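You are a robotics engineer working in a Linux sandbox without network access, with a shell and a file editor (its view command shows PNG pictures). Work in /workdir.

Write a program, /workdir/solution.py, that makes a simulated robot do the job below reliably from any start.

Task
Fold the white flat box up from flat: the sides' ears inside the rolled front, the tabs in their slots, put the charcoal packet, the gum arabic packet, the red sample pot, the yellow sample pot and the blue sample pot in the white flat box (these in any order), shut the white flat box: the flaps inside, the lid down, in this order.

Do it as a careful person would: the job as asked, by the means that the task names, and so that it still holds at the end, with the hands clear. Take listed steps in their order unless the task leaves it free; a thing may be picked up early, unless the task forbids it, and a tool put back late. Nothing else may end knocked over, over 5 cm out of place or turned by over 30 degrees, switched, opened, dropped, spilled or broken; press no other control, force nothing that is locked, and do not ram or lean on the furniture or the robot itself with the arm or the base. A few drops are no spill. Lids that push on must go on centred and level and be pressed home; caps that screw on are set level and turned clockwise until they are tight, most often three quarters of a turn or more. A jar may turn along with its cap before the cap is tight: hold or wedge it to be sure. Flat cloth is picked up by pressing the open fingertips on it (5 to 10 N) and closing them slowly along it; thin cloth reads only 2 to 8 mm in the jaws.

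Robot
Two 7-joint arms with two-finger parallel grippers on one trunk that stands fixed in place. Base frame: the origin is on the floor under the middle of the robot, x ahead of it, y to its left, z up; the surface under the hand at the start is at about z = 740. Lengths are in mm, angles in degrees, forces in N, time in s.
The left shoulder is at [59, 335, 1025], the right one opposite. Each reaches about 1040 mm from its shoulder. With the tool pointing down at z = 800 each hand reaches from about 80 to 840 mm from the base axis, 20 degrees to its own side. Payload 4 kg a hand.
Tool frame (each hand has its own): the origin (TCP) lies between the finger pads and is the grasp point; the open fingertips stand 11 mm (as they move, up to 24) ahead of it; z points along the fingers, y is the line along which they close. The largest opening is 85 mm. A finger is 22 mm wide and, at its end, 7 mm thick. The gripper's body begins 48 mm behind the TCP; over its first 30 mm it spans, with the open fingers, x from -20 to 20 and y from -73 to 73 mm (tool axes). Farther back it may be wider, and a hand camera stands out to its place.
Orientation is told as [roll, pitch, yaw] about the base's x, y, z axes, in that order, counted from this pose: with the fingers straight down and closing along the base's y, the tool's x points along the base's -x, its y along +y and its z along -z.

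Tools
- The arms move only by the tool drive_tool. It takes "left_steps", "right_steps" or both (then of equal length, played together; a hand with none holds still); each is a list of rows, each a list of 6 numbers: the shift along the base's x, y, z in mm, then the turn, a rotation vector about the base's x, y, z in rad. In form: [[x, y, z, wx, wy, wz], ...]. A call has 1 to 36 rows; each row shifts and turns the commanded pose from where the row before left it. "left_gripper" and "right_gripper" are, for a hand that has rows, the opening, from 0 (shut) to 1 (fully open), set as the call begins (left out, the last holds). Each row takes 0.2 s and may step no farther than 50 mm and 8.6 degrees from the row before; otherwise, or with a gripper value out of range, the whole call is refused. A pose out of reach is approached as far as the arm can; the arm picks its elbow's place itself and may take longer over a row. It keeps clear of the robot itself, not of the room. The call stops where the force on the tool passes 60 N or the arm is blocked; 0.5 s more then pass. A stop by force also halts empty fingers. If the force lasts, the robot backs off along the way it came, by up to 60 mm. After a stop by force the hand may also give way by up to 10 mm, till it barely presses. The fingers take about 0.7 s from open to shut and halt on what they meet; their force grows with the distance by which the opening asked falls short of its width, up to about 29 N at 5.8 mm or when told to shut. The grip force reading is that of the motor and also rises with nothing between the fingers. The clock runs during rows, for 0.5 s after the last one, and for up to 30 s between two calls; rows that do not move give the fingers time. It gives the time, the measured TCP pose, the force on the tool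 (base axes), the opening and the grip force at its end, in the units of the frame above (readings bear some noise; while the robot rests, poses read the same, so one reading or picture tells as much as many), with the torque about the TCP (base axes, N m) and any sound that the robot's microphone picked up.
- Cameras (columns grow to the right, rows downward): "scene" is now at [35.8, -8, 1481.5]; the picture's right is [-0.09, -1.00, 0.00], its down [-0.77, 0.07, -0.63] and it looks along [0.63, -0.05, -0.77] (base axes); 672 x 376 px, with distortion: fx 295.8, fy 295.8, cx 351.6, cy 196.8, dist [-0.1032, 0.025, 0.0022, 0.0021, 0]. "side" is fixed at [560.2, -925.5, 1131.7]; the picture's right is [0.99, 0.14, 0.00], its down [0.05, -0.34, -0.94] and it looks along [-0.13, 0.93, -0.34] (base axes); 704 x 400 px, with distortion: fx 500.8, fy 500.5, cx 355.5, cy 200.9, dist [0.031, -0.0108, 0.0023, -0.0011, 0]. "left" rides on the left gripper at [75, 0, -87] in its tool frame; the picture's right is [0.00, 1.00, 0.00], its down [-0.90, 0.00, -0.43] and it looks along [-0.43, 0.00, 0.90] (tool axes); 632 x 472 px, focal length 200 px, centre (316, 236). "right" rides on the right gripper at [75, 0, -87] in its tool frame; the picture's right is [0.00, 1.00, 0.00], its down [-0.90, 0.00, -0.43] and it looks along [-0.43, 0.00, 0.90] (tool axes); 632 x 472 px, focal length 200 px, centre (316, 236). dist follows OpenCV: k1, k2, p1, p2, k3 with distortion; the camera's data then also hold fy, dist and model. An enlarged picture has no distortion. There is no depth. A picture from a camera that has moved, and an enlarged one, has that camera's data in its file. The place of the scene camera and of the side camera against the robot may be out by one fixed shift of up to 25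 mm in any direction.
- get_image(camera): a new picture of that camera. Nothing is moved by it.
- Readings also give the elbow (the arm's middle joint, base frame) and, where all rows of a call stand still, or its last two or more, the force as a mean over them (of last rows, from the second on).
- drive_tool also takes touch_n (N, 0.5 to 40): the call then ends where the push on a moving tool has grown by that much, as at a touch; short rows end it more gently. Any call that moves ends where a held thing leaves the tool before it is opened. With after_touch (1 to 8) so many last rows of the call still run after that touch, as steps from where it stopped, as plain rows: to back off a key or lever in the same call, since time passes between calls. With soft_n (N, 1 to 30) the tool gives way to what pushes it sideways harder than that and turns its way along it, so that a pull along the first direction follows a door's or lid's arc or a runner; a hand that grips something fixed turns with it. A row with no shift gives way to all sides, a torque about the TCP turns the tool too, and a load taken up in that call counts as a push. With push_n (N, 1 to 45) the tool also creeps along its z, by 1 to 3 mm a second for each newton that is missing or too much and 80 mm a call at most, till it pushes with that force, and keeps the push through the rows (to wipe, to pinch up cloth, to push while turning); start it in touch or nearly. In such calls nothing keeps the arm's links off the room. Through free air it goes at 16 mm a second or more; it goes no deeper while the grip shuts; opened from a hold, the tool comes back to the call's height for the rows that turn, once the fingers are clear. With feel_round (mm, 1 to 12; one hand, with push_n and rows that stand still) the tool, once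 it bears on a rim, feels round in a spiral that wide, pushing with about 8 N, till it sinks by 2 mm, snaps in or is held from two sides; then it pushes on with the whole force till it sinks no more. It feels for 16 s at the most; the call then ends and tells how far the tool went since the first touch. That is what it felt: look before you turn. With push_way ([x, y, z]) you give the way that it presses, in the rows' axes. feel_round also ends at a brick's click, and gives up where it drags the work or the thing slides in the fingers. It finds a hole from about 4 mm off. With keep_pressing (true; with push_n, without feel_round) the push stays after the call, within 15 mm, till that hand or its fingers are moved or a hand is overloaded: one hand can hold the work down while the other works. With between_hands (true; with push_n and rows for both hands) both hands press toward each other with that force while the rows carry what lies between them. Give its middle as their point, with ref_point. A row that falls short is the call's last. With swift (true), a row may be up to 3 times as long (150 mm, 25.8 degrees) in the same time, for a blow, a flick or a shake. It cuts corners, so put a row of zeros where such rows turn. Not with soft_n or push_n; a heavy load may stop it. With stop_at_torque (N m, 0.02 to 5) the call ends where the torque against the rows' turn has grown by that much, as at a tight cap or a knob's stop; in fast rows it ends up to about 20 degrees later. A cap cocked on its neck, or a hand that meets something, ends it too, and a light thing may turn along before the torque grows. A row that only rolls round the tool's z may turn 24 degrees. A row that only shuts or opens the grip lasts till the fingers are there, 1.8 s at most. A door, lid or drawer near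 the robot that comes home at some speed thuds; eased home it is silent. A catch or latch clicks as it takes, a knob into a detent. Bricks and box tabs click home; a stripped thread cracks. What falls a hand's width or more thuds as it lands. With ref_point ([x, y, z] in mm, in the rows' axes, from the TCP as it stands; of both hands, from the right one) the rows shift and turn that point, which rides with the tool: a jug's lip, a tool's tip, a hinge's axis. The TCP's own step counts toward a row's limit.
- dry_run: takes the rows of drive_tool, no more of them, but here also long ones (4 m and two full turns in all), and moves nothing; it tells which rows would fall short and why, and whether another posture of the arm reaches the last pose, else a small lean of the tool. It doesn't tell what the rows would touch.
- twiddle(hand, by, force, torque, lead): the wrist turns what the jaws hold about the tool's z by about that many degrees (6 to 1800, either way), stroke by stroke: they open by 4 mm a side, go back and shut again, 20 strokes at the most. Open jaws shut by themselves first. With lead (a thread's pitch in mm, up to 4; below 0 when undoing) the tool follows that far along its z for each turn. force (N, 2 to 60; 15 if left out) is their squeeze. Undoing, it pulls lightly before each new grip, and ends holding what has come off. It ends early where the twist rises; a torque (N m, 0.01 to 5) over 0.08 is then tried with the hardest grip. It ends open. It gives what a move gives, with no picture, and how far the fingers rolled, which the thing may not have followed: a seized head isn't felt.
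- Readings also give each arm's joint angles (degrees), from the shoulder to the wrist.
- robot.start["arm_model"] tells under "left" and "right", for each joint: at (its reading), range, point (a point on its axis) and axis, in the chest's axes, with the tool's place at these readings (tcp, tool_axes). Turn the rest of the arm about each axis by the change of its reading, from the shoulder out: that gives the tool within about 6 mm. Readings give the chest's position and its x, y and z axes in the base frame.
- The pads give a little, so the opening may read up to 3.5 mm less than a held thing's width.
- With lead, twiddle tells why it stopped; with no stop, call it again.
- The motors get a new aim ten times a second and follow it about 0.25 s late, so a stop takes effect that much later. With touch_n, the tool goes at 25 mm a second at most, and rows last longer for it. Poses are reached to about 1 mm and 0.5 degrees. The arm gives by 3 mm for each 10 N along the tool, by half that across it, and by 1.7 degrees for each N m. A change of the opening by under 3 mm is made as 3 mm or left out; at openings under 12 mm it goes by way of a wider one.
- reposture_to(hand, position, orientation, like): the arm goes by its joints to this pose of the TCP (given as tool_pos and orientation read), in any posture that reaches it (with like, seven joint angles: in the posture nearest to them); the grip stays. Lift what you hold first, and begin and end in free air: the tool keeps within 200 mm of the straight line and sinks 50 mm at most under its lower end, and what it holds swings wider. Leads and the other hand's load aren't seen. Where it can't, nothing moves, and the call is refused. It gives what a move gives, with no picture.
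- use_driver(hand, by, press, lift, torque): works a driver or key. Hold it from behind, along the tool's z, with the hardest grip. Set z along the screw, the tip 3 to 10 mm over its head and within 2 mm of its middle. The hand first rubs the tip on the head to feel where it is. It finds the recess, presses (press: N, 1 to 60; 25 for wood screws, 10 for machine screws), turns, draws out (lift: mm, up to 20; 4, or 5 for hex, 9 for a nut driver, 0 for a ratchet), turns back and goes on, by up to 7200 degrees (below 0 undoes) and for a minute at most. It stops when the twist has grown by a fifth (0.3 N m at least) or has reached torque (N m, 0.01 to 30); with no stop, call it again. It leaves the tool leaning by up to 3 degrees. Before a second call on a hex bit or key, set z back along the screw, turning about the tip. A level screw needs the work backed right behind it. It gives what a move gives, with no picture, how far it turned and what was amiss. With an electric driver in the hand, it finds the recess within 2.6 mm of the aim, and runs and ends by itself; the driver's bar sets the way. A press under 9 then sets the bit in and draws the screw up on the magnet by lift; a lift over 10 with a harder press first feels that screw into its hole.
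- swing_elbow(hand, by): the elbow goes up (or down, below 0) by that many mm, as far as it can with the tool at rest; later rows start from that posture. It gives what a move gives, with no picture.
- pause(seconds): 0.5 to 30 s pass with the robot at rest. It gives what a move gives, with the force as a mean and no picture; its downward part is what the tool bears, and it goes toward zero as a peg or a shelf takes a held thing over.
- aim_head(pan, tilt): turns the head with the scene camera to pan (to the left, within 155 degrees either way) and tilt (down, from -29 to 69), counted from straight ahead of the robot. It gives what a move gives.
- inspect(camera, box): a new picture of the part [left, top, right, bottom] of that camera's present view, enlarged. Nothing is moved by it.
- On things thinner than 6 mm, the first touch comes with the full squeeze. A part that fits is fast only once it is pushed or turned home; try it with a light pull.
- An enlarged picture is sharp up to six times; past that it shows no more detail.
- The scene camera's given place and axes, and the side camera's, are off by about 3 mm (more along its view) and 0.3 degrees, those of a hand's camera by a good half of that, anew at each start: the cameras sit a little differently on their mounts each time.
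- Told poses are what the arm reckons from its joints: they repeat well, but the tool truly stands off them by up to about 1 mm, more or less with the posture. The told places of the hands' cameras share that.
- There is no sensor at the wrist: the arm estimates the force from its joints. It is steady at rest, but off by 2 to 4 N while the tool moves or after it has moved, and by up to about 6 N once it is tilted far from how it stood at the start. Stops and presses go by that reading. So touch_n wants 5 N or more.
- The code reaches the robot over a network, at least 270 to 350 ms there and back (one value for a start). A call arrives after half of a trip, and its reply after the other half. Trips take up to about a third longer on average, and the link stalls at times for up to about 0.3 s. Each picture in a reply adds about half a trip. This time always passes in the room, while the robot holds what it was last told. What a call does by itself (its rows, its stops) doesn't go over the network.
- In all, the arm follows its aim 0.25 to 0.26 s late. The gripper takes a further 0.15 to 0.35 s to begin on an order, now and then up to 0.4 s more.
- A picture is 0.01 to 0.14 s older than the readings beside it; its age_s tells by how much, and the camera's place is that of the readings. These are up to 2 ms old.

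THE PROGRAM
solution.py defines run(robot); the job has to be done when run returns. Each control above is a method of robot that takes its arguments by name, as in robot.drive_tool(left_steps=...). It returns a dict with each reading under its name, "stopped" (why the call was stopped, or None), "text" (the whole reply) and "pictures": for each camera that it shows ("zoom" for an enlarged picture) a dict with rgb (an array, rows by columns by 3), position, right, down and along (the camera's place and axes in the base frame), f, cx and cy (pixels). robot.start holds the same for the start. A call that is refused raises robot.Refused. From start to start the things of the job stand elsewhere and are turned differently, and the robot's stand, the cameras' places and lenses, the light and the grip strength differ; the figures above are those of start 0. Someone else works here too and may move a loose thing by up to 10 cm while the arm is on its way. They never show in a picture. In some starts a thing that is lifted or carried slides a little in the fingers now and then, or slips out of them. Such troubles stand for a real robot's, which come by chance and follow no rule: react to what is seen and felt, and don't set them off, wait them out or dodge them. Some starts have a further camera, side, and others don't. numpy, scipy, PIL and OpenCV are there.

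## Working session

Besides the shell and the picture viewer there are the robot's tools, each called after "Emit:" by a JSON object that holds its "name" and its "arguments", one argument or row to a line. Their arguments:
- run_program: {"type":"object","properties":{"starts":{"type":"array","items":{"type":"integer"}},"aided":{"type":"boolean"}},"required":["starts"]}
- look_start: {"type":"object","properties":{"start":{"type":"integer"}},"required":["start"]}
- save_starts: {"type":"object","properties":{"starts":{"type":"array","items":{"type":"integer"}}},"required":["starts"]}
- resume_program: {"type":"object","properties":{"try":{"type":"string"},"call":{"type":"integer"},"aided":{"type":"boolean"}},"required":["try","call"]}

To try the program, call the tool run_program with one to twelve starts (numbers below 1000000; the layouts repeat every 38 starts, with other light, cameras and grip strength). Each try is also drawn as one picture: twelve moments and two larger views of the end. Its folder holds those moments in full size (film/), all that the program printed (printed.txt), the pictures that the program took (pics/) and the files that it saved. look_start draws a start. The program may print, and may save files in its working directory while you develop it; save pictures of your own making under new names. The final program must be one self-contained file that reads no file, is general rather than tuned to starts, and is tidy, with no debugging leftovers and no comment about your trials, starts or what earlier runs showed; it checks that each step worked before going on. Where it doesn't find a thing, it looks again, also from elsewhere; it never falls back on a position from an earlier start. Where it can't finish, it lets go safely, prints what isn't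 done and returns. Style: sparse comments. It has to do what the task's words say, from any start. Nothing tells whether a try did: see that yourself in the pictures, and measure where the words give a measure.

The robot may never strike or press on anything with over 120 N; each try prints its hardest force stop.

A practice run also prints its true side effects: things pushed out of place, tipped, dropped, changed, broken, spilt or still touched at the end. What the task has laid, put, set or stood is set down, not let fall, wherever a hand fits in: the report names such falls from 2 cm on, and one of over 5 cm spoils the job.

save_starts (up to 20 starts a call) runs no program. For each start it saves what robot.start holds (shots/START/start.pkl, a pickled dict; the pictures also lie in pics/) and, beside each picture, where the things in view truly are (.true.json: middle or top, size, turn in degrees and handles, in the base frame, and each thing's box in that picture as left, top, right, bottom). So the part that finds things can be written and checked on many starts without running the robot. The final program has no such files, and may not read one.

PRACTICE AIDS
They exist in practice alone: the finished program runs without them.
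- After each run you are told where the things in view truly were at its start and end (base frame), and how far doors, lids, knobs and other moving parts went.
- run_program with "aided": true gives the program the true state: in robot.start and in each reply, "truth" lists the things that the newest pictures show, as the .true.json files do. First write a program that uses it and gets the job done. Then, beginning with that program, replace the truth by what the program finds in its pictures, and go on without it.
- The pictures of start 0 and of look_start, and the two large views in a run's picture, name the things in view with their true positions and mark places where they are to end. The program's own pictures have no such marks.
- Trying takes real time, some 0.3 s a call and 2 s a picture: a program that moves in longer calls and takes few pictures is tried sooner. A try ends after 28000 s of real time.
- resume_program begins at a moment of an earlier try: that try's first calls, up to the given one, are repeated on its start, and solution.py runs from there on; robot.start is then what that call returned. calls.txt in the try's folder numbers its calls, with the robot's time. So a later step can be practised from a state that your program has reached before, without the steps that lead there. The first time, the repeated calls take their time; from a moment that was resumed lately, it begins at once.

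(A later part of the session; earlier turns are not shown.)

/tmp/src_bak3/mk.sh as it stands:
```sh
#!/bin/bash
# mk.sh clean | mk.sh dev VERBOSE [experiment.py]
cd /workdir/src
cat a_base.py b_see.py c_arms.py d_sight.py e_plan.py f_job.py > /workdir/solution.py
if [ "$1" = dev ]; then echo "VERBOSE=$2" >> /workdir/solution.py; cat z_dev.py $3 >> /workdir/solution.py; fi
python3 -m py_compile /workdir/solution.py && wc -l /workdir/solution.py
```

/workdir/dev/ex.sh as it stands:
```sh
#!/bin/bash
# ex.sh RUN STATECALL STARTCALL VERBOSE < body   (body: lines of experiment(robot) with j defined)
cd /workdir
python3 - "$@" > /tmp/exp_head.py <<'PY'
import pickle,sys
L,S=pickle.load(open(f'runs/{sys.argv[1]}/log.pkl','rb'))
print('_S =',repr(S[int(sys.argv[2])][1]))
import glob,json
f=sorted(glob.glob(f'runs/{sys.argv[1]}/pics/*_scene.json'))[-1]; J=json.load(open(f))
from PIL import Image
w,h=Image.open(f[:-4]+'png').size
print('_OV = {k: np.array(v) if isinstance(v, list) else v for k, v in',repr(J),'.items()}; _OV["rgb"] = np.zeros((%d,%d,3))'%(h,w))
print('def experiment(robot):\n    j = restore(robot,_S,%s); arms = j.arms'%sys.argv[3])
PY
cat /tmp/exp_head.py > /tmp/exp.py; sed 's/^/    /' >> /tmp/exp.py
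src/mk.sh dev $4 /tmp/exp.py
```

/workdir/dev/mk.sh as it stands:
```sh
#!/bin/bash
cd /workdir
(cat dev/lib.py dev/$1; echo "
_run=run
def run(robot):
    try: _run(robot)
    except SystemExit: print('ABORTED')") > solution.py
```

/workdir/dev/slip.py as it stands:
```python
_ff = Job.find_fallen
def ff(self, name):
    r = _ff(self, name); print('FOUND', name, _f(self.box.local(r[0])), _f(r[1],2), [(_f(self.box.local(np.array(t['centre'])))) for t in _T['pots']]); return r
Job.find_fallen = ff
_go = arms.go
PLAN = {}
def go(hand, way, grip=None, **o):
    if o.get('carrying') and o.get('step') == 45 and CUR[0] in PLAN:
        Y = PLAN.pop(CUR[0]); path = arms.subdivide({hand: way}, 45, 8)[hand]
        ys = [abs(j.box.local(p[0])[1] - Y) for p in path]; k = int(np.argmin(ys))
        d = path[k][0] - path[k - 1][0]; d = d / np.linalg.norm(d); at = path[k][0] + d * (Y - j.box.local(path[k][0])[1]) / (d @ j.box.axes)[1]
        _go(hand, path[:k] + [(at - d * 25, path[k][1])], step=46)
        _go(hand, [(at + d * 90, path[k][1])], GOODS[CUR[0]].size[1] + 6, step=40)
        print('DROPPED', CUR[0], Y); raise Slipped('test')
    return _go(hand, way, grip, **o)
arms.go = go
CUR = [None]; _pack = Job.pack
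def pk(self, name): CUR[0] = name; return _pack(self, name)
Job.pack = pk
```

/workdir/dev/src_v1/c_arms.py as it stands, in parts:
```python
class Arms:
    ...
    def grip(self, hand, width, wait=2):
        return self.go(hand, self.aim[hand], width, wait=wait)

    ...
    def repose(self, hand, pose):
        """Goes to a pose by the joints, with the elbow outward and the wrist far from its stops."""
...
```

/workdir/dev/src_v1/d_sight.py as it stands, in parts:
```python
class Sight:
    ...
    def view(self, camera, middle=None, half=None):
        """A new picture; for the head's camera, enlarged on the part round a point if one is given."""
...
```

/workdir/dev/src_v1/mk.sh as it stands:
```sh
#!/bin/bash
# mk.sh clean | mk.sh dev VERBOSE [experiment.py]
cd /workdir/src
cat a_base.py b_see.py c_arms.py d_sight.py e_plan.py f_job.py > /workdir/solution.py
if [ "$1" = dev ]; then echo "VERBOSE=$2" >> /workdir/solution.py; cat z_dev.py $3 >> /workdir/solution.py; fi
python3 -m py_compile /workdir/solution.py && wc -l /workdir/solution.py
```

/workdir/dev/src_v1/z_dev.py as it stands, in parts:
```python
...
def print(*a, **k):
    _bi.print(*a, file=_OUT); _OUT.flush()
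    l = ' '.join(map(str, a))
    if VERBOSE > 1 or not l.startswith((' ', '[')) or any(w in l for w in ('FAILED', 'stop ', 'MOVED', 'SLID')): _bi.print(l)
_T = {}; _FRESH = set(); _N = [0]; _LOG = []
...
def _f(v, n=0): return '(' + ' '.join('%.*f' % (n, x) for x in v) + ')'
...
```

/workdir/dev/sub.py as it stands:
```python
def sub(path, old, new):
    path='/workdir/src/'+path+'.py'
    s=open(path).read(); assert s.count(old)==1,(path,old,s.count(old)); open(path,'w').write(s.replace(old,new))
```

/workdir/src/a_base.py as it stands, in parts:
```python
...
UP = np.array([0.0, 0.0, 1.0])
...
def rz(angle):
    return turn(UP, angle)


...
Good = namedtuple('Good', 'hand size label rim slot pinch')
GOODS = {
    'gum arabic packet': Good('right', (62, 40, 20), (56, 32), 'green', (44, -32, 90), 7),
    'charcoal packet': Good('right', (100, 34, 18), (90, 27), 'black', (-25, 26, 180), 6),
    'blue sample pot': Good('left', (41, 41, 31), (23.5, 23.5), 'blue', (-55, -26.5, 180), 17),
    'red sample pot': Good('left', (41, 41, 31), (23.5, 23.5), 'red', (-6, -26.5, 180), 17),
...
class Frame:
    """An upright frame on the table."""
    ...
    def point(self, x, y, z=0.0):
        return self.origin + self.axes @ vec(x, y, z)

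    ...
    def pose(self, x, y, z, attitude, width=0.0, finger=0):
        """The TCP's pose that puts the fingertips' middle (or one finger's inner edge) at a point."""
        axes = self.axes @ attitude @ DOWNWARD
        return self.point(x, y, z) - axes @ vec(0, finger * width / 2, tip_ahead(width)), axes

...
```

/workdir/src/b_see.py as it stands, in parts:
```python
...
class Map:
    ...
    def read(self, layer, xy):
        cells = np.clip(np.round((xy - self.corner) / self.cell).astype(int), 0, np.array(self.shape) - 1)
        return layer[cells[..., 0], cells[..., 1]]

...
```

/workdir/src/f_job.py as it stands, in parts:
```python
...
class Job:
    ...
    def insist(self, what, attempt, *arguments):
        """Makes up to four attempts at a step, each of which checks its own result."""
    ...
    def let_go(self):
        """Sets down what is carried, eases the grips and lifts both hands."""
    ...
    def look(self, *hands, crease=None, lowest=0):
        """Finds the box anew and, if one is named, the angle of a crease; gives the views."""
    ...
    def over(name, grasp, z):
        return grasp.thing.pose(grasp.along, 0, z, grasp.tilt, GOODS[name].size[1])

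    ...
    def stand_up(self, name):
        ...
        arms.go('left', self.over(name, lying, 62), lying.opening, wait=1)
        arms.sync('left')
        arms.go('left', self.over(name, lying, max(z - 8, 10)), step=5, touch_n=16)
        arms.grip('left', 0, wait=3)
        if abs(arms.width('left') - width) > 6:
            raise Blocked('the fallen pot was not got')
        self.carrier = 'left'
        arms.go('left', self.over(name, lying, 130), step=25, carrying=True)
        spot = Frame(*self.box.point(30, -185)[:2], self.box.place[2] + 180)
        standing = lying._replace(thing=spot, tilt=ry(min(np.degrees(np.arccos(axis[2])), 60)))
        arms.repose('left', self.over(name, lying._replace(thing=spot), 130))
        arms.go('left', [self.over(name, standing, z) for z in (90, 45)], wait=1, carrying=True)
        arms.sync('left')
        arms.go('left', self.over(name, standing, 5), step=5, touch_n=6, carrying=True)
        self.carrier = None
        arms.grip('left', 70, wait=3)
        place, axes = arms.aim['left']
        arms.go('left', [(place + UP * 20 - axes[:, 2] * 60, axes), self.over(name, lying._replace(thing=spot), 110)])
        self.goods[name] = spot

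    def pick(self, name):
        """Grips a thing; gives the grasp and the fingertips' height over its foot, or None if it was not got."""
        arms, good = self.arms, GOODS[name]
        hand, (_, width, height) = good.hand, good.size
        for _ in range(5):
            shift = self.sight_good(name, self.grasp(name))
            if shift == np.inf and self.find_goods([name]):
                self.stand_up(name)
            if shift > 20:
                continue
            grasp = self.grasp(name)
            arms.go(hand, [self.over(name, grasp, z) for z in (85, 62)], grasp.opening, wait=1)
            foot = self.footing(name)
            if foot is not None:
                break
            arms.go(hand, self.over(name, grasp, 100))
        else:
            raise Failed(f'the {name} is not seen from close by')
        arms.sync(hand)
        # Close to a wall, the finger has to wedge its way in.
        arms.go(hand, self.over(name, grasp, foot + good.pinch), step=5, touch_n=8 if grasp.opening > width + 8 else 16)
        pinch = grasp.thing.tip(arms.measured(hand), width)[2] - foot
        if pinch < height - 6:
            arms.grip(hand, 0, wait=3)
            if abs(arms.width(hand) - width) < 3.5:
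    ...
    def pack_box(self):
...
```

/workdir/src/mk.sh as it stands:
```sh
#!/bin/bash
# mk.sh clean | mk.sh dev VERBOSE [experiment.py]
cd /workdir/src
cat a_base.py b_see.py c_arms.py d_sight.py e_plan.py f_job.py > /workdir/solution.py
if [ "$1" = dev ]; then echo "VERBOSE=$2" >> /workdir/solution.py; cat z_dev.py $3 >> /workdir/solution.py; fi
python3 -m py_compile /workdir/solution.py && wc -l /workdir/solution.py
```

Emit:
{"name": "resume_program", "arguments": {
  "try": "runs/061_start59",
  "call": 156,
  "aided": true
}}

```text
start 59: the program ran to its end; ended at 738 s after 256 calls; force stops 0; side effects: none; picture: runs/067_start59/film.png
truly, at the start (base frame, mm): white flat box middle [522.0, 98.0, 741.0], turned -179.0 degrees; charcoal packet middle [519.0, -320.0, 757.0], turned -46.0 degrees; white flat box inside top [522.0, 96.0, 743.0], turned -179.0 degrees; gum arabic packet middle [443.0, -392.0, 758.0], turned -46.0 degrees; sample pot middle [621.0, 390.0, 763.0], turned -93.0 degrees; sample pot middle [541.0, 393.0, 763.0], turned -93.0 degrees; sample pot middle [461.0, 397.0, 763.0], turned -93.0 degrees; white flat box lid flap middle [526.0, -193.0, 741.0], turned to 0.0 degrees (shut 90.0, open 0.0); white flat box lid middle [524.0, -101.0, 741.0], turned to 0.0 degrees (shut 90.0, open 0.0); jar board middle [541.0, 393.0, 744.0], turned -93.0 degrees; white flat box right lid wing middle [421.0, -106.0, 741.0], turned to 0.0 degrees (shut 90.0, open 0.0); white flat box left lid wing middle [628.0, -103.0, 741.0], turned to 0.0 degrees (shut 90.0, open 0.0); white flat box back wall middle [523.0, -4.0, 741.0], turned to -0.0 degrees (shut 90.0, open 0.0); white flat box inner wall middle [519.0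, 258.0, 741.0], turned to -0.0 degrees (shut 90.0, open 0.0); white flat box wall top middle [520.0, 229.0, 741.0], turned to -0.0 degrees (shut 90.0, open 0.0); goods board middle [479.0, -358.0, 744.0], turned -46.0 degrees
truly, at the end (base frame, mm): white flat box middle [521.0, 103.0, 741.0], turned 180.0 degrees; charcoal packet middle [497.0, 128.0, 752.0], turned 0.0 degrees; white flat box inside top [521.0, 101.0, 743.0], turned 180.0 degrees; gum arabic packet middle [564.0, 70.0, 753.0], turned -91.0 degrees; sample pot middle [517.0, 78.0, 758.0], turned -20.0 degrees; sample pot middle [577.0, 126.0, 758.0], turned 23.0 degrees; sample pot middle [467.0, 78.0, 758.0], turned -136.0 degrees; white flat box wall top middle [521.0, 177.0, 793.0], turned to 81.6 degrees (shut 90.0, open 0.0); white flat box front wall middle [521.0, 180.0, 767.0], turned to 89.5 degrees (shut 90.0, open 0.0); white flat box inner wall middle [521.0, 173.0, 768.0], turned to 97.5 degrees (shut 90.0, open 0.0); white flat box left front ear middle [581.0, 176.0, 768.0], turned to 89.6 degrees (shut 90.0, open 0.0); jar board middle [541.0, 393.0, 744.0], turned -93.0 degrees; white flat box left side middle [610.0, 103.0, 767.0], turned to 88.8 degrees (shut 90.0, open 0.0); white flat box right side middle [431.0, 103.0, 767.0], turned to 89.3 degrees (shut 90.0, open 0.0); goods board middle [479.0, -358.0, 744.0], turned -46.0 degrees; white flat box left back ear middle [581.0, 30.0, 768.0], turned to 89.7 degrees (shut 90.0, open 0.0)
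truly, parts that move: white flat box lid flap turns from 90 (shut) to 0 (open) degrees: 0 at the start, 0 to 0 on the way, 0 at the end; white flat box lid turns from 90 (shut) to 0 (open) degrees: 0 at the start, 0 to 0 on the way, -0 at the end; white flat box right lid wing turns from 90 (shut) to 0 (open) degrees: 0 at the start, 0 to 0 on the way, 0 at the end; white flat box left lid wing turns from 90 (shut) to 0 (open) degrees: 0 at the start, 0 to 0.1 on the way, 0.1 at the end; white flat box back wall turns from 90 (shut) to 0 (open) degrees: -0 at the start, -0 to -0 on the way, 0 at the end; white flat box inner wall turns from 90 (shut) to 0 (open) degrees: -0 at the start, -0 to 98 on the way, 97.5 at the end; white flat box wall top turns from 90 (shut) to 0 (open) degrees: -0 at the start, -0 to 81.6 on the way, 81.6 at the end; white flat box right back ear turns from 90 (shut) to 0 (open) degrees: 85.7 at the start, 85.6 to 85.7 on the way, 85.6 at the end
DROPPED gum arabic packet -110
put the gum arabic packet in the box: test
DROPPED charcoal packet -110
put the charcoal packet in the box: test
DROPPED blue sample pot 125
put the blue sample pot in the box: test
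DROPPED red sample pot 105
put the red sample pot in the box: test
FOUND red sample pot (-19 130 20) (-0.08 0.99 0.10) ['(-21 128 20)', '(17 289 23)', '(-55 -26 18)']
put the red sample pot in the box: it slipped out of the fingers
DROPPED yellow sample pot 85
put the yellow sample pot in the box: test
FOUND yellow sample pot (-1 51 35) (-0.04 -0.99 0.17) ['(-5 -25 18)', '(-1 49 40)', '(-55 -26 18)']
```

```bash
cd /workdir; grep -n "" runs/067_start59/dev.txt | cut -c1-140 | sed -n '/DROPPED red/,$p' | grep -v "footing" | head -48
```

```text
53:DROPPED red sample pot 105
54:put the red sample pot in the box: test
55:   sight 271 red sample pot shift inf (622.6 390.3 90.0) err (81.6 -2.7) yaw -93.0 foot 8.0
56:FOUND red sample pot (-19 130 20) (-0.08 0.99 0.10) ['(-21 128 20)', '(17 289 23)', '(-55 -26 18)']
57:     held 313 sample pot (-32.2 5.4 115.7) -111.0 w28.1
58:put the red sample pot in the box: it slipped out of the fingers
59:   sight 320 red sample pot shift inf (622.6 390.3 90.0) err (81.6 -2.7) yaw -93.0 foot 8.0
60:   sight 323 red sample pot shift 4.7 (513.7 201.7 90.0) err (0.7 -0.3) yaw -111.0 foot 0.0
62:     held 328 sample pot (0.3 0.2 23.7) -110.0 w39.9
63:     held 329 sample pot (-0.5 0.5 24.3) -20.0 w39.9
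64:     held 330 sample pot (-0.0 -0.2 24.4) -20.0 w39.9
65:   sight 334 red sample pot shift 2.1 (518.3 77.6 45.0) err (1.3 -0.4) yaw -20.0 foot 3.0
66:[334 t601] put the yellow sample pot in the box (522 104 -1) 
67:   sight 337 yellow sample pot shift 2.0 (542.8 393.7 90.0) err (1.8 0.7) yaw -93.0 foot 8.0
69:     held 342 sample pot (-1.5 0.5 27.8) -93.0 w40.3
70:     held 343 sample pot (-2.0 -0.5 28.1) -100.0 w40.3
71:     held 344 sample pot (-1.2 -53.8 73.9) -139.0 w47.1
72:DROPPED yellow sample pot 85
73:put the yellow sample pot in the box: test
74:   sight 351 yellow sample pot shift inf (542.8 393.7 90.0) err (21.8 241.7) yaw -139.0 foot 11.0
75:FOUND yellow sample pot (-1 51 35) (-0.04 -0.99 0.17) ['(-5 -25 18)', '(-1 49 40)', '(-55 -26 18)']
76:     held 393 sample pot (1.8 0.6 10.5) -140.0 w39.5
77:     held 394 sample pot (1.1 0.3 10.0) -48.0 w39.5
78:     held 395 sample pot (1.6 0.1 10.9) -17.0 w39.5
79:     held 396 sample pot (2.1 -0.5 10.4) -17.0 w39.5
80:   touch 396 stopped in row 9 (left hand): the force on the tool changed by as much as was asked; the commanded pose now li
81:   ! 398 left hand out of reach, approached as far as the arm can: row 2 (row 2: the arm would meet the robot's body; short by 11.0 mm an
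82:   sight 400 yellow sample pot shift 9.9 (540.9 -81.3 90.0) err (0.9 0.7) yaw -16.0 foot 3.0
84:     held 405 sample pot (-0.6 0.4 23.8) -16.0 w40.7
85:     held 406 sample pot (-1.5 0.3 23.9) 24.0 w40.7
86:     held 407 sample pot (-0.7 0.9 24.5) 24.0 w40.7
87:   sight 411 yellow sample pot shift 1.5 (577.6 126.1 180.0) err (0.6 0.1) yaw 23.0 foot 3.0
```

```bash
cd /workdir; python3 - <<'EOF'
exec(open('/workdir/dev/sub.py').read())
sub('f_job', "spot = Frame(*self.box.point(30, -185)[:2], self.box.place[2] + 180)", "spot = Frame(*self.box.point(np.clip(570 - self.box.origin[0], -50, 70), -175)[:2], self.box.place[2] + 180)")
sub('f_job', "(place + UP * 20 - axes[:, 2] * 60, axes)", "(place + UP * 25 - axes[:, 2] * 35, axes)")
EOF
(cat dev/slip.py; cat <<'EOF'
PLAN.update({'gum arabic packet': -85, 'charcoal packet': -70, 'blue sample pot': 93, 'red sample pot': 72, 'yellow sample pot': 99})
j.pack_box()
EOF
) | dev/ex.sh 061_start59 156 156 0
```

```text
1606 /workdir/solution.py
```

Emit:
{"name": "resume_program", "arguments": {
  "try": "runs/061_start59",
  "call": 156,
  "aided": true
}}

```text
start 59: the program ran to its end; ended at 390 s after 54 calls; force stops 0; side effects: set gum was dropped, not set down; gum arabic packet was let fall 5 cm into its place; picture: runs/068_start59/film.png
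truly, at the start (base frame, mm): white flat box middle [522.0, 98.0, 741.0], turned -179.0 degrees; charcoal packet middle [519.0, -320.0, 757.0], turned -46.0 degrees; white flat box inside top [522.0, 96.0, 743.0], turned -179.0 degrees; gum arabic packet middle [443.0, -392.0, 758.0], turned -46.0 degrees; sample pot middle [621.0, 390.0, 763.0], turned -93.0 degrees; sample pot middle [541.0, 393.0, 763.0], turned -93.0 degrees; sample pot middle [461.0, 397.0, 763.0], turned -93.0 degrees; white flat box lid flap middle [526.0, -193.0, 741.0], turned to 0.0 degrees (shut 90.0, open 0.0); white flat box lid middle [524.0, -101.0, 741.0], turned to 0.0 degrees (shut 90.0, open 0.0); jar board middle [541.0, 393.0, 744.0], turned -93.0 degrees; white flat box right lid wing middle [421.0, -106.0, 741.0], turned to 0.0 degrees (shut 90.0, open 0.0); white flat box left lid wing middle [628.0, -103.0, 741.0], turned to 0.0 degrees (shut 90.0, open 0.0); white flat box back wall middle [523.0, -4.0, 741.0], turned to -0.0 degrees (shut 90.0, open 0.0); white flat box inner wall middle [519.0, 258.0, 741.0], turned to -0.0 degrees (shut 90.0, open 0.0); white flat box wall top middle [520.0, 229.0, 741.0], turned to -0.0 degrees (shut 90.0, open 0.0); goods board middle [479.0, -358.0, 744.0], turned -46.0 degrees
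truly, at the end (base frame, mm): white flat box middle [517.0, 100.0, 741.0], turned 180.0 degrees; charcoal packet middle [519.0, -320.0, 757.0], turned -46.0 degrees; white flat box inside top [517.0, 98.0, 743.0], turned 180.0 degrees; gum arabic packet middle [458.0, -261.0, 763.0], turned -69.0 degrees; sample pot middle [621.0, 390.0, 763.0], turned -93.0 degrees; sample pot middle [541.0, 393.0, 763.0], turned -93.0 degrees; sample pot middle [461.0, 397.0, 763.0], turned -93.0 degrees; white flat box lid flap middle [516.0, -192.0, 742.0], turned to 0.0 degrees (shut 90.0, open 0.0); goods board middle [479.0, -358.0, 744.0], turned -46.0 degrees; jar board middle [541.0, 393.0, 744.0], turned -93.0 degrees; white flat box right lid wing middle [412.0, -102.0, 742.0], turned to 0.0 degrees (shut 90.0, open 0.0); white flat box lid middle [516.0, -99.0, 741.0], turned to -0.0 degrees (shut 90.0, open 0.0); white flat box wall top middle [517.0, 173.0, 793.0], turned to 81.1 degrees (shut 90.0, open 0.0); white flat box left lid wing middle [620.0, -103.0, 742.0], turned to 0.1 degrees (shut 90.0, open 0.0); white flat box front wall middle [517.0, 177.0, 767.0], turned to 89.5 degrees (shut 90.0, open 0.0); white flat box inner wall middle [517.0, 170.0, 768.0], turned to 98.0 degrees (shut 90.0, open 0.0)
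truly, parts that move: white flat box lid flap turns from 90 (shut) to 0 (open) degrees: 0 at the start, 0 to 0 on the way, 0 at the end; white flat box lid turns from 90 (shut) to 0 (open) degrees: 0 at the start, 0 to 0 on the way, -0 at the end; white flat box right lid wing turns from 90 (shut) to 0 (open) degrees: 0 at the start, 0 to 0 on the way, 0 at the end; white flat box left lid wing turns from 90 (shut) to 0 (open) degrees: 0 at the start, 0 to 0.1 on the way, 0.1 at the end; white flat box back wall turns from 90 (shut) to 0 (open) degrees: -0 at the start, -0 to -0 on the way, 0 at the end; white flat box inner wall turns from 90 (shut) to 0 (open) degrees: -0 at the start, -0 to 98 on the way, 98 at the end; white flat box wall top turns from 90 (shut) to 0 (open) degrees: -0 at the start, -0 to 81.1 on the way, 81.1 at the end; white flat box right back ear turns from 90 (shut) to 0 (open) degrees: 85.7 at the start, 85.7 to 85.7 on the way, 85.7 at the end
DROPPED gum arabic packet -85
put the gum arabic packet in the box: test
   footing None MOVED
   footing None MOVED
   footing None MOVED
   footing None MOVED
Traceback (most recent call last):
  File "solution.py", line 1578, in run
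    (experiment if 'experiment' in globals() else _run)(robot)
    ~~~~~~~~~~~~~~~~~~~~~~~~~~~~~~~~~~~~~~~~~~~~~~~~~~~^^^^^^^
  File "solution.py", line 1606, in experiment
    j.pack_box()
    ~~~~~~~~~~^^
  File "solution.py", line 1369, in pack_box
    self.insist(f'put the {name} in the box', self.pack, name)
    ~~~~~~~~~~~^^^^^^^^^^^^^^^^^^^^^^^^^^^^^^^^^^^^^^^^^^^^^^^
  File "solution.py", line 1564, in _ins2
    return _ins(self, what, logged, *a)
  File "solution.py", line 822, in insist
    if attempt(*arguments):
       ~~~~~~~^^^^^^^^^^^^
  File "solution.py", line 1561, in logged
    r = attempt(*a)
  File "solution.py", line 1603, in pk
    def pk(self, name): CUR[0] = name; return _pack(self, name)
                                              ~~~~~^^^^^^^^^^^^
  File "solution.py", line 1336, in pack
    picked = self.pick(name)
  File "solution.py", line 1318, in pick
    raise Failed(f'the {name} is not seen from close by')
<run_path>.Failed: the gum arabic packet is not seen from close by
```

```bash
cd /workdir; cut -c1-140 runs/068_start59/dev.txt | head -26; python3 - <<'EOF'
import glob,numpy as np
from PIL import Image
fs=sorted(glob.glob('/workdir/runs/068_start59/pics/*_right.png'))
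fs=fs[-12:]
print([f[-13:-10] for f in fs])
ims=[np.array(Image.open(f).convert('RGB').resize((379,283))) for f in fs[:8]]
Image.fromarray(np.vstack([np.hstack(ims[i:i+4]) for i in range(0,8,4)])).save('/workdir/t.png')
EOF
```

```text
[158 t321] put the gum arabic packet in the box (518 100 -1) 
   sight 161 gum arabic packet shift 1.6 (442.7 -392.6 134.1) err (-0.3 -0.6) yaw -46.0 foot 8.0
   footing 8.0 
     held 166 gum arabic packet (-0.7 -0.6 20.4) -46.0 w39.9
     held 167 gum arabic packet (26.9 33.9 76.7) -69.0 w9.1
     held 168 gum arabic packet (251.5 56.8 77.1) -69.0 w0.0
     held 169 sample pot (-288.4 -17.8 75.6) -93.0 w45.6
DROPPED gum arabic packet -85
put the gum arabic packet in the box: test
   sight 176 gum arabic packet shift inf (442.7 -392.6 134.1) err (-15.3 -131.6) yaw -69.0 foot 0.0
   sight 192 gum arabic packet shift 2.9 (457.6 -258.8 110.6) err (-0.4 2.2) yaw -69.0 foot 0.0
   footing None MOVED
   sight 197 gum arabic packet shift 0.5 (457.7 -259.3 110.6) err (-0.3 1.7) yaw -69.0 foot 0.0
   footing None MOVED
   sight 202 gum arabic packet shift 0.3 (457.5 -259.1 110.4) err (-0.5 1.9) yaw -69.0 foot 0.0
   footing None MOVED
   sight 207 gum arabic packet shift 0.0 (457.5 -259.2 110.1) err (-0.5 1.8) yaw -69.0 foot 0.0
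   footing None MOVED
Traceback (most recent call last):
  File "solution.py", line 1578, in run
    (experiment if 'experiment' in globals() else _run)(robot)
    ~~~~~~~~~~~~~~~~~~~~~~~~~~~~~~~~~~~~~~~~~~~~~~~~~~~^^^^^^^
  File "solution.py", line 1606, in experiment
    j.pack_box()
    ~~~~~~~~~~^^
  File "solution.py", line 1369, in pack_box
['194', '196', '210', '223', '227', '230', '233', '235', '238', '240', '243', '245']
```

View /workdir/t.png

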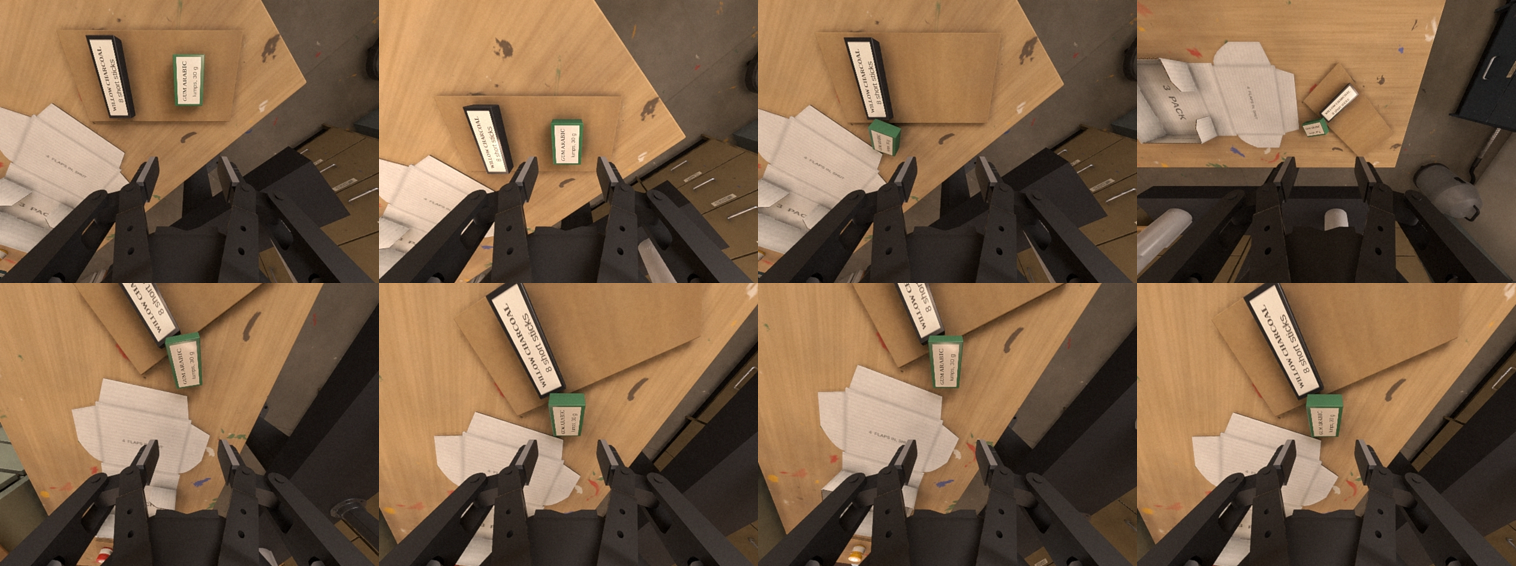

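```bash
cd /workdir; python3 - <<'EOF'
exec(open('/workdir/dev/sub.py').read())
sub('f_job', """        hand, (_, width, height) = good.hand, good.size
        for _ in range(5):
""", """        hand, (_, width, height) = good.hand, good.size
        doubted = False
        for _ in range(6):
""")
sub('f_job', """            if foot is not None:
                break
            arms.go(hand, self.over(name, grasp, 100))
""", """            if foot is None and doubted and shift < 3:
                foot = 0.0  # It has not moved, so it leans on something.
            if foot is not None:
                break
            doubted = True
            arms.go(hand, self.over(name, grasp, 100))
""")
EOF
sed -i 's/_go(hand, path\[:k\] + \[(at - d \* 25, path\[k\]\[1\])\], step=46)/PLAN[CUR[0]] = Y; _go(hand, path[:k] + [(at - d * 25, path[k][1])], step=46, carrying=True); PLAN.pop(CUR[0])/' dev/slip.py
(cat dev/slip.py; cat <<'EOF'
PLAN.update({'gum arabic packet': -85, 'charcoal packet': -70, 'blue sample pot': 93, 'red sample pot': 72, 'yellow sample pot': 99})
j.pack_box()
EOF
) | dev/ex.sh 061_start59 156 156 0
```

```text
1610 /workdir/solution.py
```

Emit:
{"name": "resume_program", "arguments": {
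  "try": "runs/061_start59",
  "call": 156,
  "aided": true
}}

```text
start 59: the program ran to its end; ended at 433 s after 73 calls; force stops 0; side effects: set charcoal was dropped, not set down; set gum was dropped, not set down; charcoal packet was let fall 7 cm into its place; gum arabic packet was let fall 5 cm into its place; picture: runs/069_start59/film.png
truly, at the start (base frame, mm): white flat box middle [522.0, 98.0, 741.0], turned -179.0 degrees; charcoal packet middle [519.0, -320.0, 757.0], turned -46.0 degrees; white flat box inside top [522.0, 96.0, 743.0], turned -179.0 degrees; gum arabic packet middle [443.0, -392.0, 758.0], turned -46.0 degrees; sample pot middle [621.0, 390.0, 763.0], turned -93.0 degrees; sample pot middle [541.0, 393.0, 763.0], turned -93.0 degrees; sample pot middle [461.0, 397.0, 763.0], turned -93.0 degrees; white flat box lid flap middle [526.0, -193.0, 741.0], turned to 0.0 degrees (shut 90.0, open 0.0); white flat box lid middle [524.0, -101.0, 741.0], turned to 0.0 degrees (shut 90.0, open 0.0); jar board middle [541.0, 393.0, 744.0], turned -93.0 degrees; white flat box right lid wing middle [421.0, -106.0, 741.0], turned to 0.0 degrees (shut 90.0, open 0.0); white flat box left lid wing middle [628.0, -103.0, 741.0], turned to 0.0 degrees (shut 90.0, open 0.0); white flat box back wall middle [523.0, -4.0, 741.0], turned to -0.0 degrees (shut 90.0, open 0.0); white flat box inner wall middle [519.0, 258.0, 741.0], turned to -0.0 degrees (shut 90.0, open 0.0); white flat box wall top middle [520.0, 229.0, 741.0], turned to -0.0 degrees (shut 90.0, open 0.0); goods board middle [479.0, -358.0, 744.0], turned -46.0 degrees
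truly, at the end (base frame, mm): white flat box middle [520.0, 100.0, 741.0], turned 180.0 degrees; charcoal packet middle [520.0, 53.0, 752.0], turned -91.0 degrees; white flat box inside top [520.0, 99.0, 743.0], turned 180.0 degrees; gum arabic packet middle [563.0, 68.0, 753.0], turned -91.0 degrees; sample pot middle [621.0, 390.0, 763.0], turned -93.0 degrees; sample pot middle [541.0, 393.0, 763.0], turned -93.0 degrees; sample pot middle [461.0, 397.0, 763.0], turned -93.0 degrees; white flat box left back ear middle [580.0, 26.0, 768.0], turned to 89.8 degrees (shut 90.0, open 0.0); white flat box right back ear middle [459.0, 25.0, 767.0], turned to 85.7 degrees (shut 90.0, open 0.0); white flat box back wall middle [519.0, -2.0, 741.0], turned to 0.0 degrees (shut 90.0, open 0.0); white flat box left side middle [610.0, 100.0, 767.0], turned to 88.8 degrees (shut 90.0, open 0.0); white flat box right side middle [431.0, 101.0, 767.0], turned to 89.3 degrees (shut 90.0, open 0.0); white flat box wall top middle [521.0, 174.0, 793.0], turned to 81.2 degrees (shut 90.0, open 0.0); white flat box inner wall middle [521.0, 170.0, 768.0], turned to 97.9 degrees (shut 90.0, open 0.0); white flat box front wall middle [521.0, 177.0, 767.0], turned to 89.5 degrees (shut 90.0, open 0.0); white flat box left front ear middle [581.0, 173.0, 768.0], turned to 89.6 degrees (shut 90.0, open 0.0)
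truly, parts that move: white flat box lid flap turns from 90 (shut) to 0 (open) degrees: 0 at the start, 0 to 0 on the way, 0 at the end; white flat box lid turns from 90 (shut) to 0 (open) degrees: 0 at the start, 0 to 0 on the way, -0 at the end; white flat box right lid wing turns from 90 (shut) to 0 (open) degrees: 0 at the start, 0 to 0 on the way, 0 at the end; white flat box left lid wing turns from 90 (shut) to 0 (open) degrees: 0 at the start, 0 to 0.1 on the way, 0.1 at the end; white flat box back wall turns from 90 (shut) to 0 (open) degrees: -0 at the start, -0 to -0 on the way, 0 at the end; white flat box inner wall turns from 90 (shut) to 0 (open) degrees: -0 at the start, -0 to 98 on the way, 97.9 at the end; white flat box wall top turns from 90 (shut) to 0 (open) degrees: -0 at the start, -0 to 81.2 on the way, 81.2 at the end; white flat box right back ear turns from 90 (shut) to 0 (open) degrees: 85.7 at the start, 85.7 to 85.7 on the way, 85.7 at the end
DROPPED gum arabic packet -85
put the gum arabic packet in the box: test
DROPPED charcoal packet -70
put the charcoal packet in the box: test
   FAILED ATTEMPT 215 put the charcoal packet in the box
   FAILED ATTEMPT 222 put the charcoal packet in the box
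   FAILED ATTEMPT 229 put the charcoal packet in the box
Traceback (most recent call last):
  File "solution.py", line 1582, in run
    (experiment if 'experiment' in globals() else _run)(robot)
    ~~~~~~~~~~~~~~~~~~~~~~~~~~~~~~~~~~~~~~~~~~~~~~~~~~~^^^^^^^
  File "solution.py", line 1610, in experiment
    j.pack_box()
    ~~~~~~~~~~^^
  File "solution.py", line 1373, in pack_box
    self.insist(f'put the {name} in the box', self.pack, name)
    ~~~~~~~~~~~^^^^^^^^^^^^^^^^^^^^^^^^^^^^^^^^^^^^^^^^^^^^^^^
  File "solution.py", line 1568, in _ins2
    return _ins(self, what, logged, *a)
  File "solution.py", line 829, in insist
    raise Failed(f'could not {what}')
<run_path>.Failed: could not put the charcoal packet in the box
```

```bash
cd /workdir; cut -c1-140 runs/069_start59/dev.txt | head -44; grep -n "carrying" dev/slip.py | cut -c1-200; sed -n '195,206p' runs/069_start59/calls.txt | cut -c1-200
```

```text
[158 t321] put the gum arabic packet in the box (518 100 -1) 
   sight 161 gum arabic packet shift 1.6 (442.7 -392.6 134.1) err (-0.3 -0.6) yaw -46.0 foot 8.0
   footing 8.0 
     held 166 gum arabic packet (-0.7 -0.6 20.4) -46.0 w39.9
     held 167 gum arabic packet (-0.3 -0.2 20.5) -91.0 w39.9
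     held 168 gum arabic packet (59.1 2.4 87.1) -87.0 w46.0
DROPPED gum arabic packet -85
put the gum arabic packet in the box: test
   sight 175 gum arabic packet shift inf (442.7 -392.6 134.1) err (-74.3 -438.6) yaw -87.0 foot 3.0
   sight 179 gum arabic packet shift 2.1 (517.0 46.3 92.8) err (0.0 0.3) yaw -87.0 foot 3.0
   footing 2.8 
     held 184 gum arabic packet (17.5 -0.1 20.1) -87.0 w39.9
     held 185 gum arabic packet (17.3 -0.1 19.9) -90.0 w39.9
     held 186 gum arabic packet (17.2 0.4 19.5) -90.0 w39.9
   sight 190 gum arabic packet shift 1.7 (564.0 67.9 89.2) err (-0.0 -0.1) yaw -90.0 foot 3.0
[190 t372] put the charcoal packet in the box (519 100 -0) 
   sight 193 charcoal packet shift 1.4 (519.0 -320.2 133.5) err (-0.0 -0.2) yaw -46.0 foot 8.0
   footing 8.0 
     held 198 charcoal packet (-1.4 0.4 20.4) -46.0 w33.1
     held 199 charcoal packet (-1.9 0.3 21.2) -91.0 w33.1
     held 200 gum arabic packet (50.8 -43.6 87.1) -90.0 w40.3
DROPPED charcoal packet -70
put the charcoal packet in the box: test
   sight 207 charcoal packet shift inf (519.0 -320.2 133.5) err (-1.0 -373.2) yaw -91.0 foot 3.0
   sight 211 charcoal packet shift 2.5 (519.8 52.4 88.8) err (-0.2 -0.6) yaw -91.0 foot 3.0
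   footing 2.8 
   touch 214 stopped in row 11 (right hand): the force on the tool changed by as much as was asked; the commanded pose now 
   FAILED ATTEMPT 215 put the charcoal packet in the box
   sight 218 charcoal packet shift 0.4 (520.2 52.6 88.7) err (0.2 -0.4) yaw -91.0 foot 3.0
   footing 2.8 
   touch 221 stopped in row 11 (right hand): the force on the tool changed by as much as was asked; the commanded pose now 
   FAILED ATTEMPT 222 put the charcoal packet in the box
   sight 225 charcoal packet shift 0.2 (520.0 52.5 88.9) err (-0.0 -0.5) yaw -91.0 foot 3.0
   footing 2.8 
   touch 228 stopped in row 11 (right hand): the force on the tool changed by as much as was asked; the commanded pose now 
   FAILED ATTEMPT 229 put the charcoal packet in the box
Traceback (most recent call last):
  File "solution.py", line 1582, in run
    (experiment if 'experiment' in globals() else _run)(robot)
    ~~~~~~~~~~~~~~~~~~~~~~~~~~~~~~~~~~~~~~~~~~~~~~~~~~~^^^^^^^
  File "solution.py", line 1610, in experiment
    j.pack_box()
    ~~~~~~~~~~^^
  File "solution.py", line 1373, in pack_box
8:    if o.get('carrying') and o.get('step') == 45 and CUR[0] in PLAN:
12:        PLAN[CUR[0]] = Y; _go(hand, path[:k] + [(at - d * 25, path[k][1])], step=46, carrying=True); PLAN.pop(CUR[0])
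195 379.2 s get_image
196 383.0 s drive_tool
197 385.9 s drive_tool
198 387.3 s drive_tool
199 390.1 s drive_tool
200 391.5 s drive_tool
201 393.3 s drive_tool
202 394.3 s drive_tool
203 396.2 s drive_tool
204 397.6 s drive_tool
205 398.0 s inspect
206 401.1 s drive_tool
```

```bash
cd /workdir; python3 - <<'EOF'
exec(open('/workdir/dev/sub.py').read())
g="""    'gum arabic packet': Good('right', (62, 40, 20), (56, 32), 'green', (44, -32, 90), 7),
"""
c="""    'charcoal packet': Good('right', (100, 34, 18), (90, 27), 'black', (-25, 26, 180), 6),
"""
sub('a_base', g+c, c+g)
EOF
grep -n "" runs/068_start59/calls.txt | sed -n '160,176p' | cut -c1-60 | tr '\n' ';'
dev/ex.sh 061_start59 156 174 0 <<'EOF'
j.let_go()
j.insist('gum', j.pack, 'gum arabic packet')
j.insist('charcoal', j.pack, 'charcoal packet')
EOF
```

```text
160:160 324.2 s drive_tool;161:161 324.5 s get_image;162:162 326.4 s drive_tool;163:163 326.7 s get_image;164:164 329.7 s drive_tool;165:165 331.7 s drive_tool;166:166 333.1 s drive_tool;167:167 334.8 s drive_tool;168:168 336.9 s drive_tool;169:169 338.3 s drive_tool;170:170 340.1 s drive_tool;171:171 341.1 s drive_tool;172:172 342.8 s drive_tool;173:173 344.3 s drive_tool;174:174 344.6 s inspect;175:175 348.1 s drive_tool;176:176 348.4 s get_image;1592 /workdir/solution.py
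```

Emit:
{"name": "resume_program", "arguments": {
  "try": "runs/068_start59",
  "call": 174,
  "aided": true
}}

```text
start 59: the program ran to its end; ended at 387 s after 27 calls; force stops 0; side effects: gum arabic packet was let fall 3 cm into its place; picture: runs/070_start59/film.png
truly, at the start (base frame, mm): white flat box middle [522.0, 98.0, 741.0], turned -179.0 degrees; charcoal packet middle [519.0, -320.0, 757.0], turned -46.0 degrees; white flat box inside top [522.0, 96.0, 743.0], turned -179.0 degrees; gum arabic packet middle [443.0, -392.0, 758.0], turned -46.0 degrees; sample pot middle [621.0, 390.0, 763.0], turned -93.0 degrees; sample pot middle [541.0, 393.0, 763.0], turned -93.0 degrees; sample pot middle [461.0, 397.0, 763.0], turned -93.0 degrees; white flat box lid flap middle [526.0, -193.0, 741.0], turned to 0.0 degrees (shut 90.0, open 0.0); white flat box lid middle [524.0, -101.0, 741.0], turned to 0.0 degrees (shut 90.0, open 0.0); jar board middle [541.0, 393.0, 744.0], turned -93.0 degrees; white flat box right lid wing middle [421.0, -106.0, 741.0], turned to 0.0 degrees (shut 90.0, open 0.0); white flat box left lid wing middle [628.0, -103.0, 741.0], turned to 0.0 degrees (shut 90.0, open 0.0); white flat box back wall middle [523.0, -4.0, 741.0], turned to -0.0 degrees (shut 90.0, open 0.0); white flat box inner wall middle [519.0, 258.0, 741.0], turned to -0.0 degrees (shut 90.0, open 0.0); white flat box wall top middle [520.0, 229.0, 741.0], turned to -0.0 degrees (shut 90.0, open 0.0); goods board middle [479.0, -358.0, 744.0], turned -46.0 degrees
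truly, at the end (base frame, mm): white flat box middle [517.0, 100.0, 741.0], turned 180.0 degrees; charcoal packet middle [519.0, -320.0, 757.0], turned -46.0 degrees; white flat box inside top [517.0, 98.0, 743.0], turned 180.0 degrees; gum arabic packet middle [574.0, 218.0, 771.0], turned 75.0 degrees; sample pot middle [621.0, 390.0, 763.0], turned -93.0 degrees; sample pot middle [541.0, 393.0, 763.0], turned -93.0 degrees; sample pot middle [461.0, 397.0, 763.0], turned -93.0 degrees; jar board middle [541.0, 393.0, 744.0], turned -93.0 degrees; white flat box wall top middle [517.0, 173.0, 793.0], turned to 81.1 degrees (shut 90.0, open 0.0); white flat box front wall middle [517.0, 176.0, 767.0], turned to 89.5 degrees (shut 90.0, open 0.0); white flat box inner wall middle [517.0, 169.0, 768.0], turned to 98.0 degrees (shut 90.0, open 0.0); white flat box left front ear middle [578.0, 173.0, 768.0], turned to 89.6 degrees (shut 90.0, open 0.0); white flat box lid flap middle [516.0, -192.0, 742.0], turned to 0.0 degrees (shut 90.0, open 0.0); goods board middle [479.0, -358.0, 744.0], turned -46.0 degrees; white flat box lid middle [516.0, -100.0, 741.0], turned to 0.0 degrees (shut 90.0, open 0.0); white flat box left lid wing middle [620.0, -103.0, 742.0], turned to 0.1 degrees (shut 90.0, open 0.0)
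truly, parts that move: white flat box lid flap turns from 90 (shut) to 0 (open) degrees: 0 at the start, 0 to 0 on the way, 0 at the end; white flat box lid turns from 90 (shut) to 0 (open) degrees: 0 at the start, 0 to 0 on the way, 0 at the end; white flat box right lid wing turns from 90 (shut) to 0 (open) degrees: 0 at the start, 0 to 0 on the way, 0 at the end; white flat box left lid wing turns from 90 (shut) to 0 (open) degrees: 0 at the start, 0 to 0.1 on the way, 0.1 at the end; white flat box back wall turns from 90 (shut) to 0 (open) degrees: -0 at the start, -0 to -0 on the way, 0 at the end; white flat box inner wall turns from 90 (shut) to 0 (open) degrees: -0 at the start, -0 to 98 on the way, 98 at the end; white flat box wall top turns from 90 (shut) to 0 (open) degrees: -0 at the start, -0 to 81.1 on the way, 81.1 at the end; white flat box right back ear turns from 90 (shut) to 0 (open) degrees: 85.7 at the start, 85.7 to 85.7 on the way, 85.7 at the end
Traceback (most recent call last):
  File "solution.py", line 1582, in run
    (experiment if 'experiment' in globals() else _run)(robot)
    ~~~~~~~~~~~~~~~~~~~~~~~~~~~~~~~~~~~~~~~~~~~~~~~~~~~^^^^^^^
  File "solution.py", line 1591, in experiment
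    j.insist('gum', j.pack, 'gum arabic packet')
    ~~~~~~~~^^^^^^^^^^^^^^^^^^^^^^^^^^^^^^^^^^^^
  File "solution.py", line 1568, in _ins2
    return _ins(self, what, logged, *a)
  File "solution.py", line 822, in insist
    if attempt(*arguments):
       ~~~~~~~^^^^^^^^^^^^
  File "solution.py", line 1565, in logged
    r = attempt(*a)
  File "solution.py", line 1340, in pack
    picked = self.pick(name)
  File "solution.py", line 1309, in pick
    self.stand_up(name)
    ~~~~~~~~~~~~~^^^^^^
  File "solution.py", line 1271, in stand_up
    raise Failed(f'the {name} is not found')
<run_path>.Failed: the gum arabic packet is not found
```

```bash
cd /workdir; dev/ex.sh 061_start59 156 156 0 <<'EOF'
arms.repose('left', j.box.pose(0, 280, 150, rz(180)))
arms.repose('right', j.box.pose(0, -150, 150, rz(90)))
def lay(name, frame, z):
    j.look(); g, pinch = j.pick(name); at = g._replace(thing=frame, tilt=np.eye(3))
    arms.go('right', [j.over(name, g, 70), j.over(name, at, 70)]); arms.go('right', j.over(name, at, z + pinch), step=8, wait=1)
    arms.grip('right', 70); j.carrier = None; j.let_go(); j.sight.view('scene')
    print('LAID', name, _f(_T[name]['centre']), _T[name]['foot_top_z'])
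c = j.goods['charcoal packet']
lay('gum arabic packet', Frame(*c.point(72, 0)[:2], c.place[2]), 30)
j.insist('gum', j.pack, 'gum arabic packet')
lay('gum arabic packet', Frame(*j.box.point(0, -230)[:2], 90), 4); j.goods['gum arabic packet'] = Frame(*j.box.point(0, -230)[:2], 90)
lay('charcoal packet', Frame(*j.box.point(0, -175)[:2], 90), 26)
j.insist('charcoal', j.pack, 'charcoal packet')
j.insist('gum', j.pack, 'gum arabic packet')
EOF
```

```text
1603 /workdir/solution.py
```

Emit:
{"name": "resume_program", "arguments": {
  "try": "runs/061_start59",
  "call": 156,
  "aided": true
}}

```text
start 59: the program ran to its end; ended at 523 s after 127 calls; force stops 0; side effects: none; picture: runs/071_start59/film.png
truly, at the start (base frame, mm): white flat box middle [522.0, 98.0, 741.0], turned -179.0 degrees; charcoal packet middle [519.0, -320.0, 757.0], turned -46.0 degrees; white flat box inside top [522.0, 96.0, 743.0], turned -179.0 degrees; gum arabic packet middle [443.0, -392.0, 758.0], turned -46.0 degrees; sample pot middle [621.0, 390.0, 763.0], turned -93.0 degrees; sample pot middle [541.0, 393.0, 763.0], turned -93.0 degrees; sample pot middle [461.0, 397.0, 763.0], turned -93.0 degrees; white flat box lid flap middle [526.0, -193.0, 741.0], turned to 0.0 degrees (shut 90.0, open 0.0); white flat box lid middle [524.0, -101.0, 741.0], turned to 0.0 degrees (shut 90.0, open 0.0); jar board middle [541.0, 393.0, 744.0], turned -93.0 degrees; white flat box right lid wing middle [421.0, -106.0, 741.0], turned to 0.0 degrees (shut 90.0, open 0.0); white flat box left lid wing middle [628.0, -103.0, 741.0], turned to 0.0 degrees (shut 90.0, open 0.0); white flat box back wall middle [523.0, -4.0, 741.0], turned to -0.0 degrees (shut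 90.0, open 0.0); white flat box inner wall middle [519.0, 258.0, 741.0], turned to -0.0 degrees (shut 90.0, open 0.0); white flat box wall top middle [520.0, 229.0, 741.0], turned to -0.0 degrees (shut 90.0, open 0.0); goods board middle [479.0, -358.0, 744.0], turned -46.0 degrees
truly, at the end (base frame, mm): white flat box middle [521.0, 101.0, 741.0], turned 179.0 degrees; charcoal packet middle [498.0, 128.0, 752.0], turned -1.0 degrees; white flat box inside top [521.0, 99.0, 743.0], turned 179.0 degrees; gum arabic packet middle [565.0, 68.0, 753.0], turned -91.0 degrees; sample pot middle [621.0, 390.0, 763.0], turned -93.0 degrees; sample pot middle [541.0, 393.0, 763.0], turned -93.0 degrees; sample pot middle [461.0, 397.0, 763.0], turned -93.0 degrees; white flat box wall top middle [522.0, 174.0, 793.0], turned to 81.2 degrees (shut 90.0, open 0.0); white flat box left front ear middle [582.0, 174.0, 768.0], turned to 89.6 degrees (shut 90.0, open 0.0); white flat box inner wall middle [522.0, 171.0, 768.0], turned to 97.9 degrees (shut 90.0, open 0.0); white flat box front wall middle [522.0, 178.0, 767.0], turned to 89.5 degrees (shut 90.0, open 0.0); white flat box left side middle [610.0, 100.0, 767.0], turned to 88.8 degrees (shut 90.0, open 0.0); white flat box left back ear middle [581.0, 26.0, 768.0], turned to 87.7 degrees (shut 90.0, open 0.0); white flat box right side middle [432.0, 102.0, 767.0], turned to 89.3 degrees (shut 90.0, open 0.0); white flat box right back ear middle [459.0, 26.0, 767.0], turned to 85.7 degrees (shut 90.0, open 0.0); white flat box back wall middle [520.0, -1.0, 742.0], turned to 0.0 degrees (shut 90.0, open 0.0)
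truly, parts that move: white flat box lid flap turns from 90 (shut) to 0 (open) degrees: 0 at the start, 0 to 0 on the way, 0 at the end; white flat box lid turns from 90 (shut) to 0 (open) degrees: 0 at the start, -0.1 to 0 on the way, 0 at the end; white flat box right lid wing turns from 90 (shut) to 0 (open) degrees: 0 at the start, 0 to 0 on the way, 0 at the end; white flat box left lid wing turns from 90 (shut) to 0 (open) degrees: 0 at the start, 0 to 0.1 on the way, 0.1 at the end; white flat box back wall turns from 90 (shut) to 0 (open) degrees: -0 at the start, -0 to -0 on the way, 0 at the end; white flat box inner wall turns from 90 (shut) to 0 (open) degrees: -0 at the start, -0 to 98 on the way, 97.9 at the end; white flat box wall top turns from 90 (shut) to 0 (open) degrees: -0 at the start, -0 to 81.2 on the way, 81.2 at the end; white flat box right back ear turns from 90 (shut) to 0 (open) degrees: 85.7 at the start, 85.7 to 85.7 on the way, 85.7 at the end
LAID gum arabic packet (466 -266 764) [740.0, 787.0]
   footing None MOVED
   footing None MOVED
   FAILED ATTEMPT 208 gum
LAID gum arabic packet (518 -129 753) [743.0, 763.0]
LAID charcoal packet (518 -72 765) [743.0, 787.0]
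```

```bash
cd /workdir; (cat dev/slip.py; cat <<'EOF'
PLAN.update({'gum arabic packet': -95, 'charcoal packet': -70, 'blue sample pot': 93, 'red sample pot': 72, 'yellow sample pot': 99})
j.pack_box()
EOF
) | dev/ex.sh 061_start59 156 156 0
```

```text
1610 /workdir/solution.py
```

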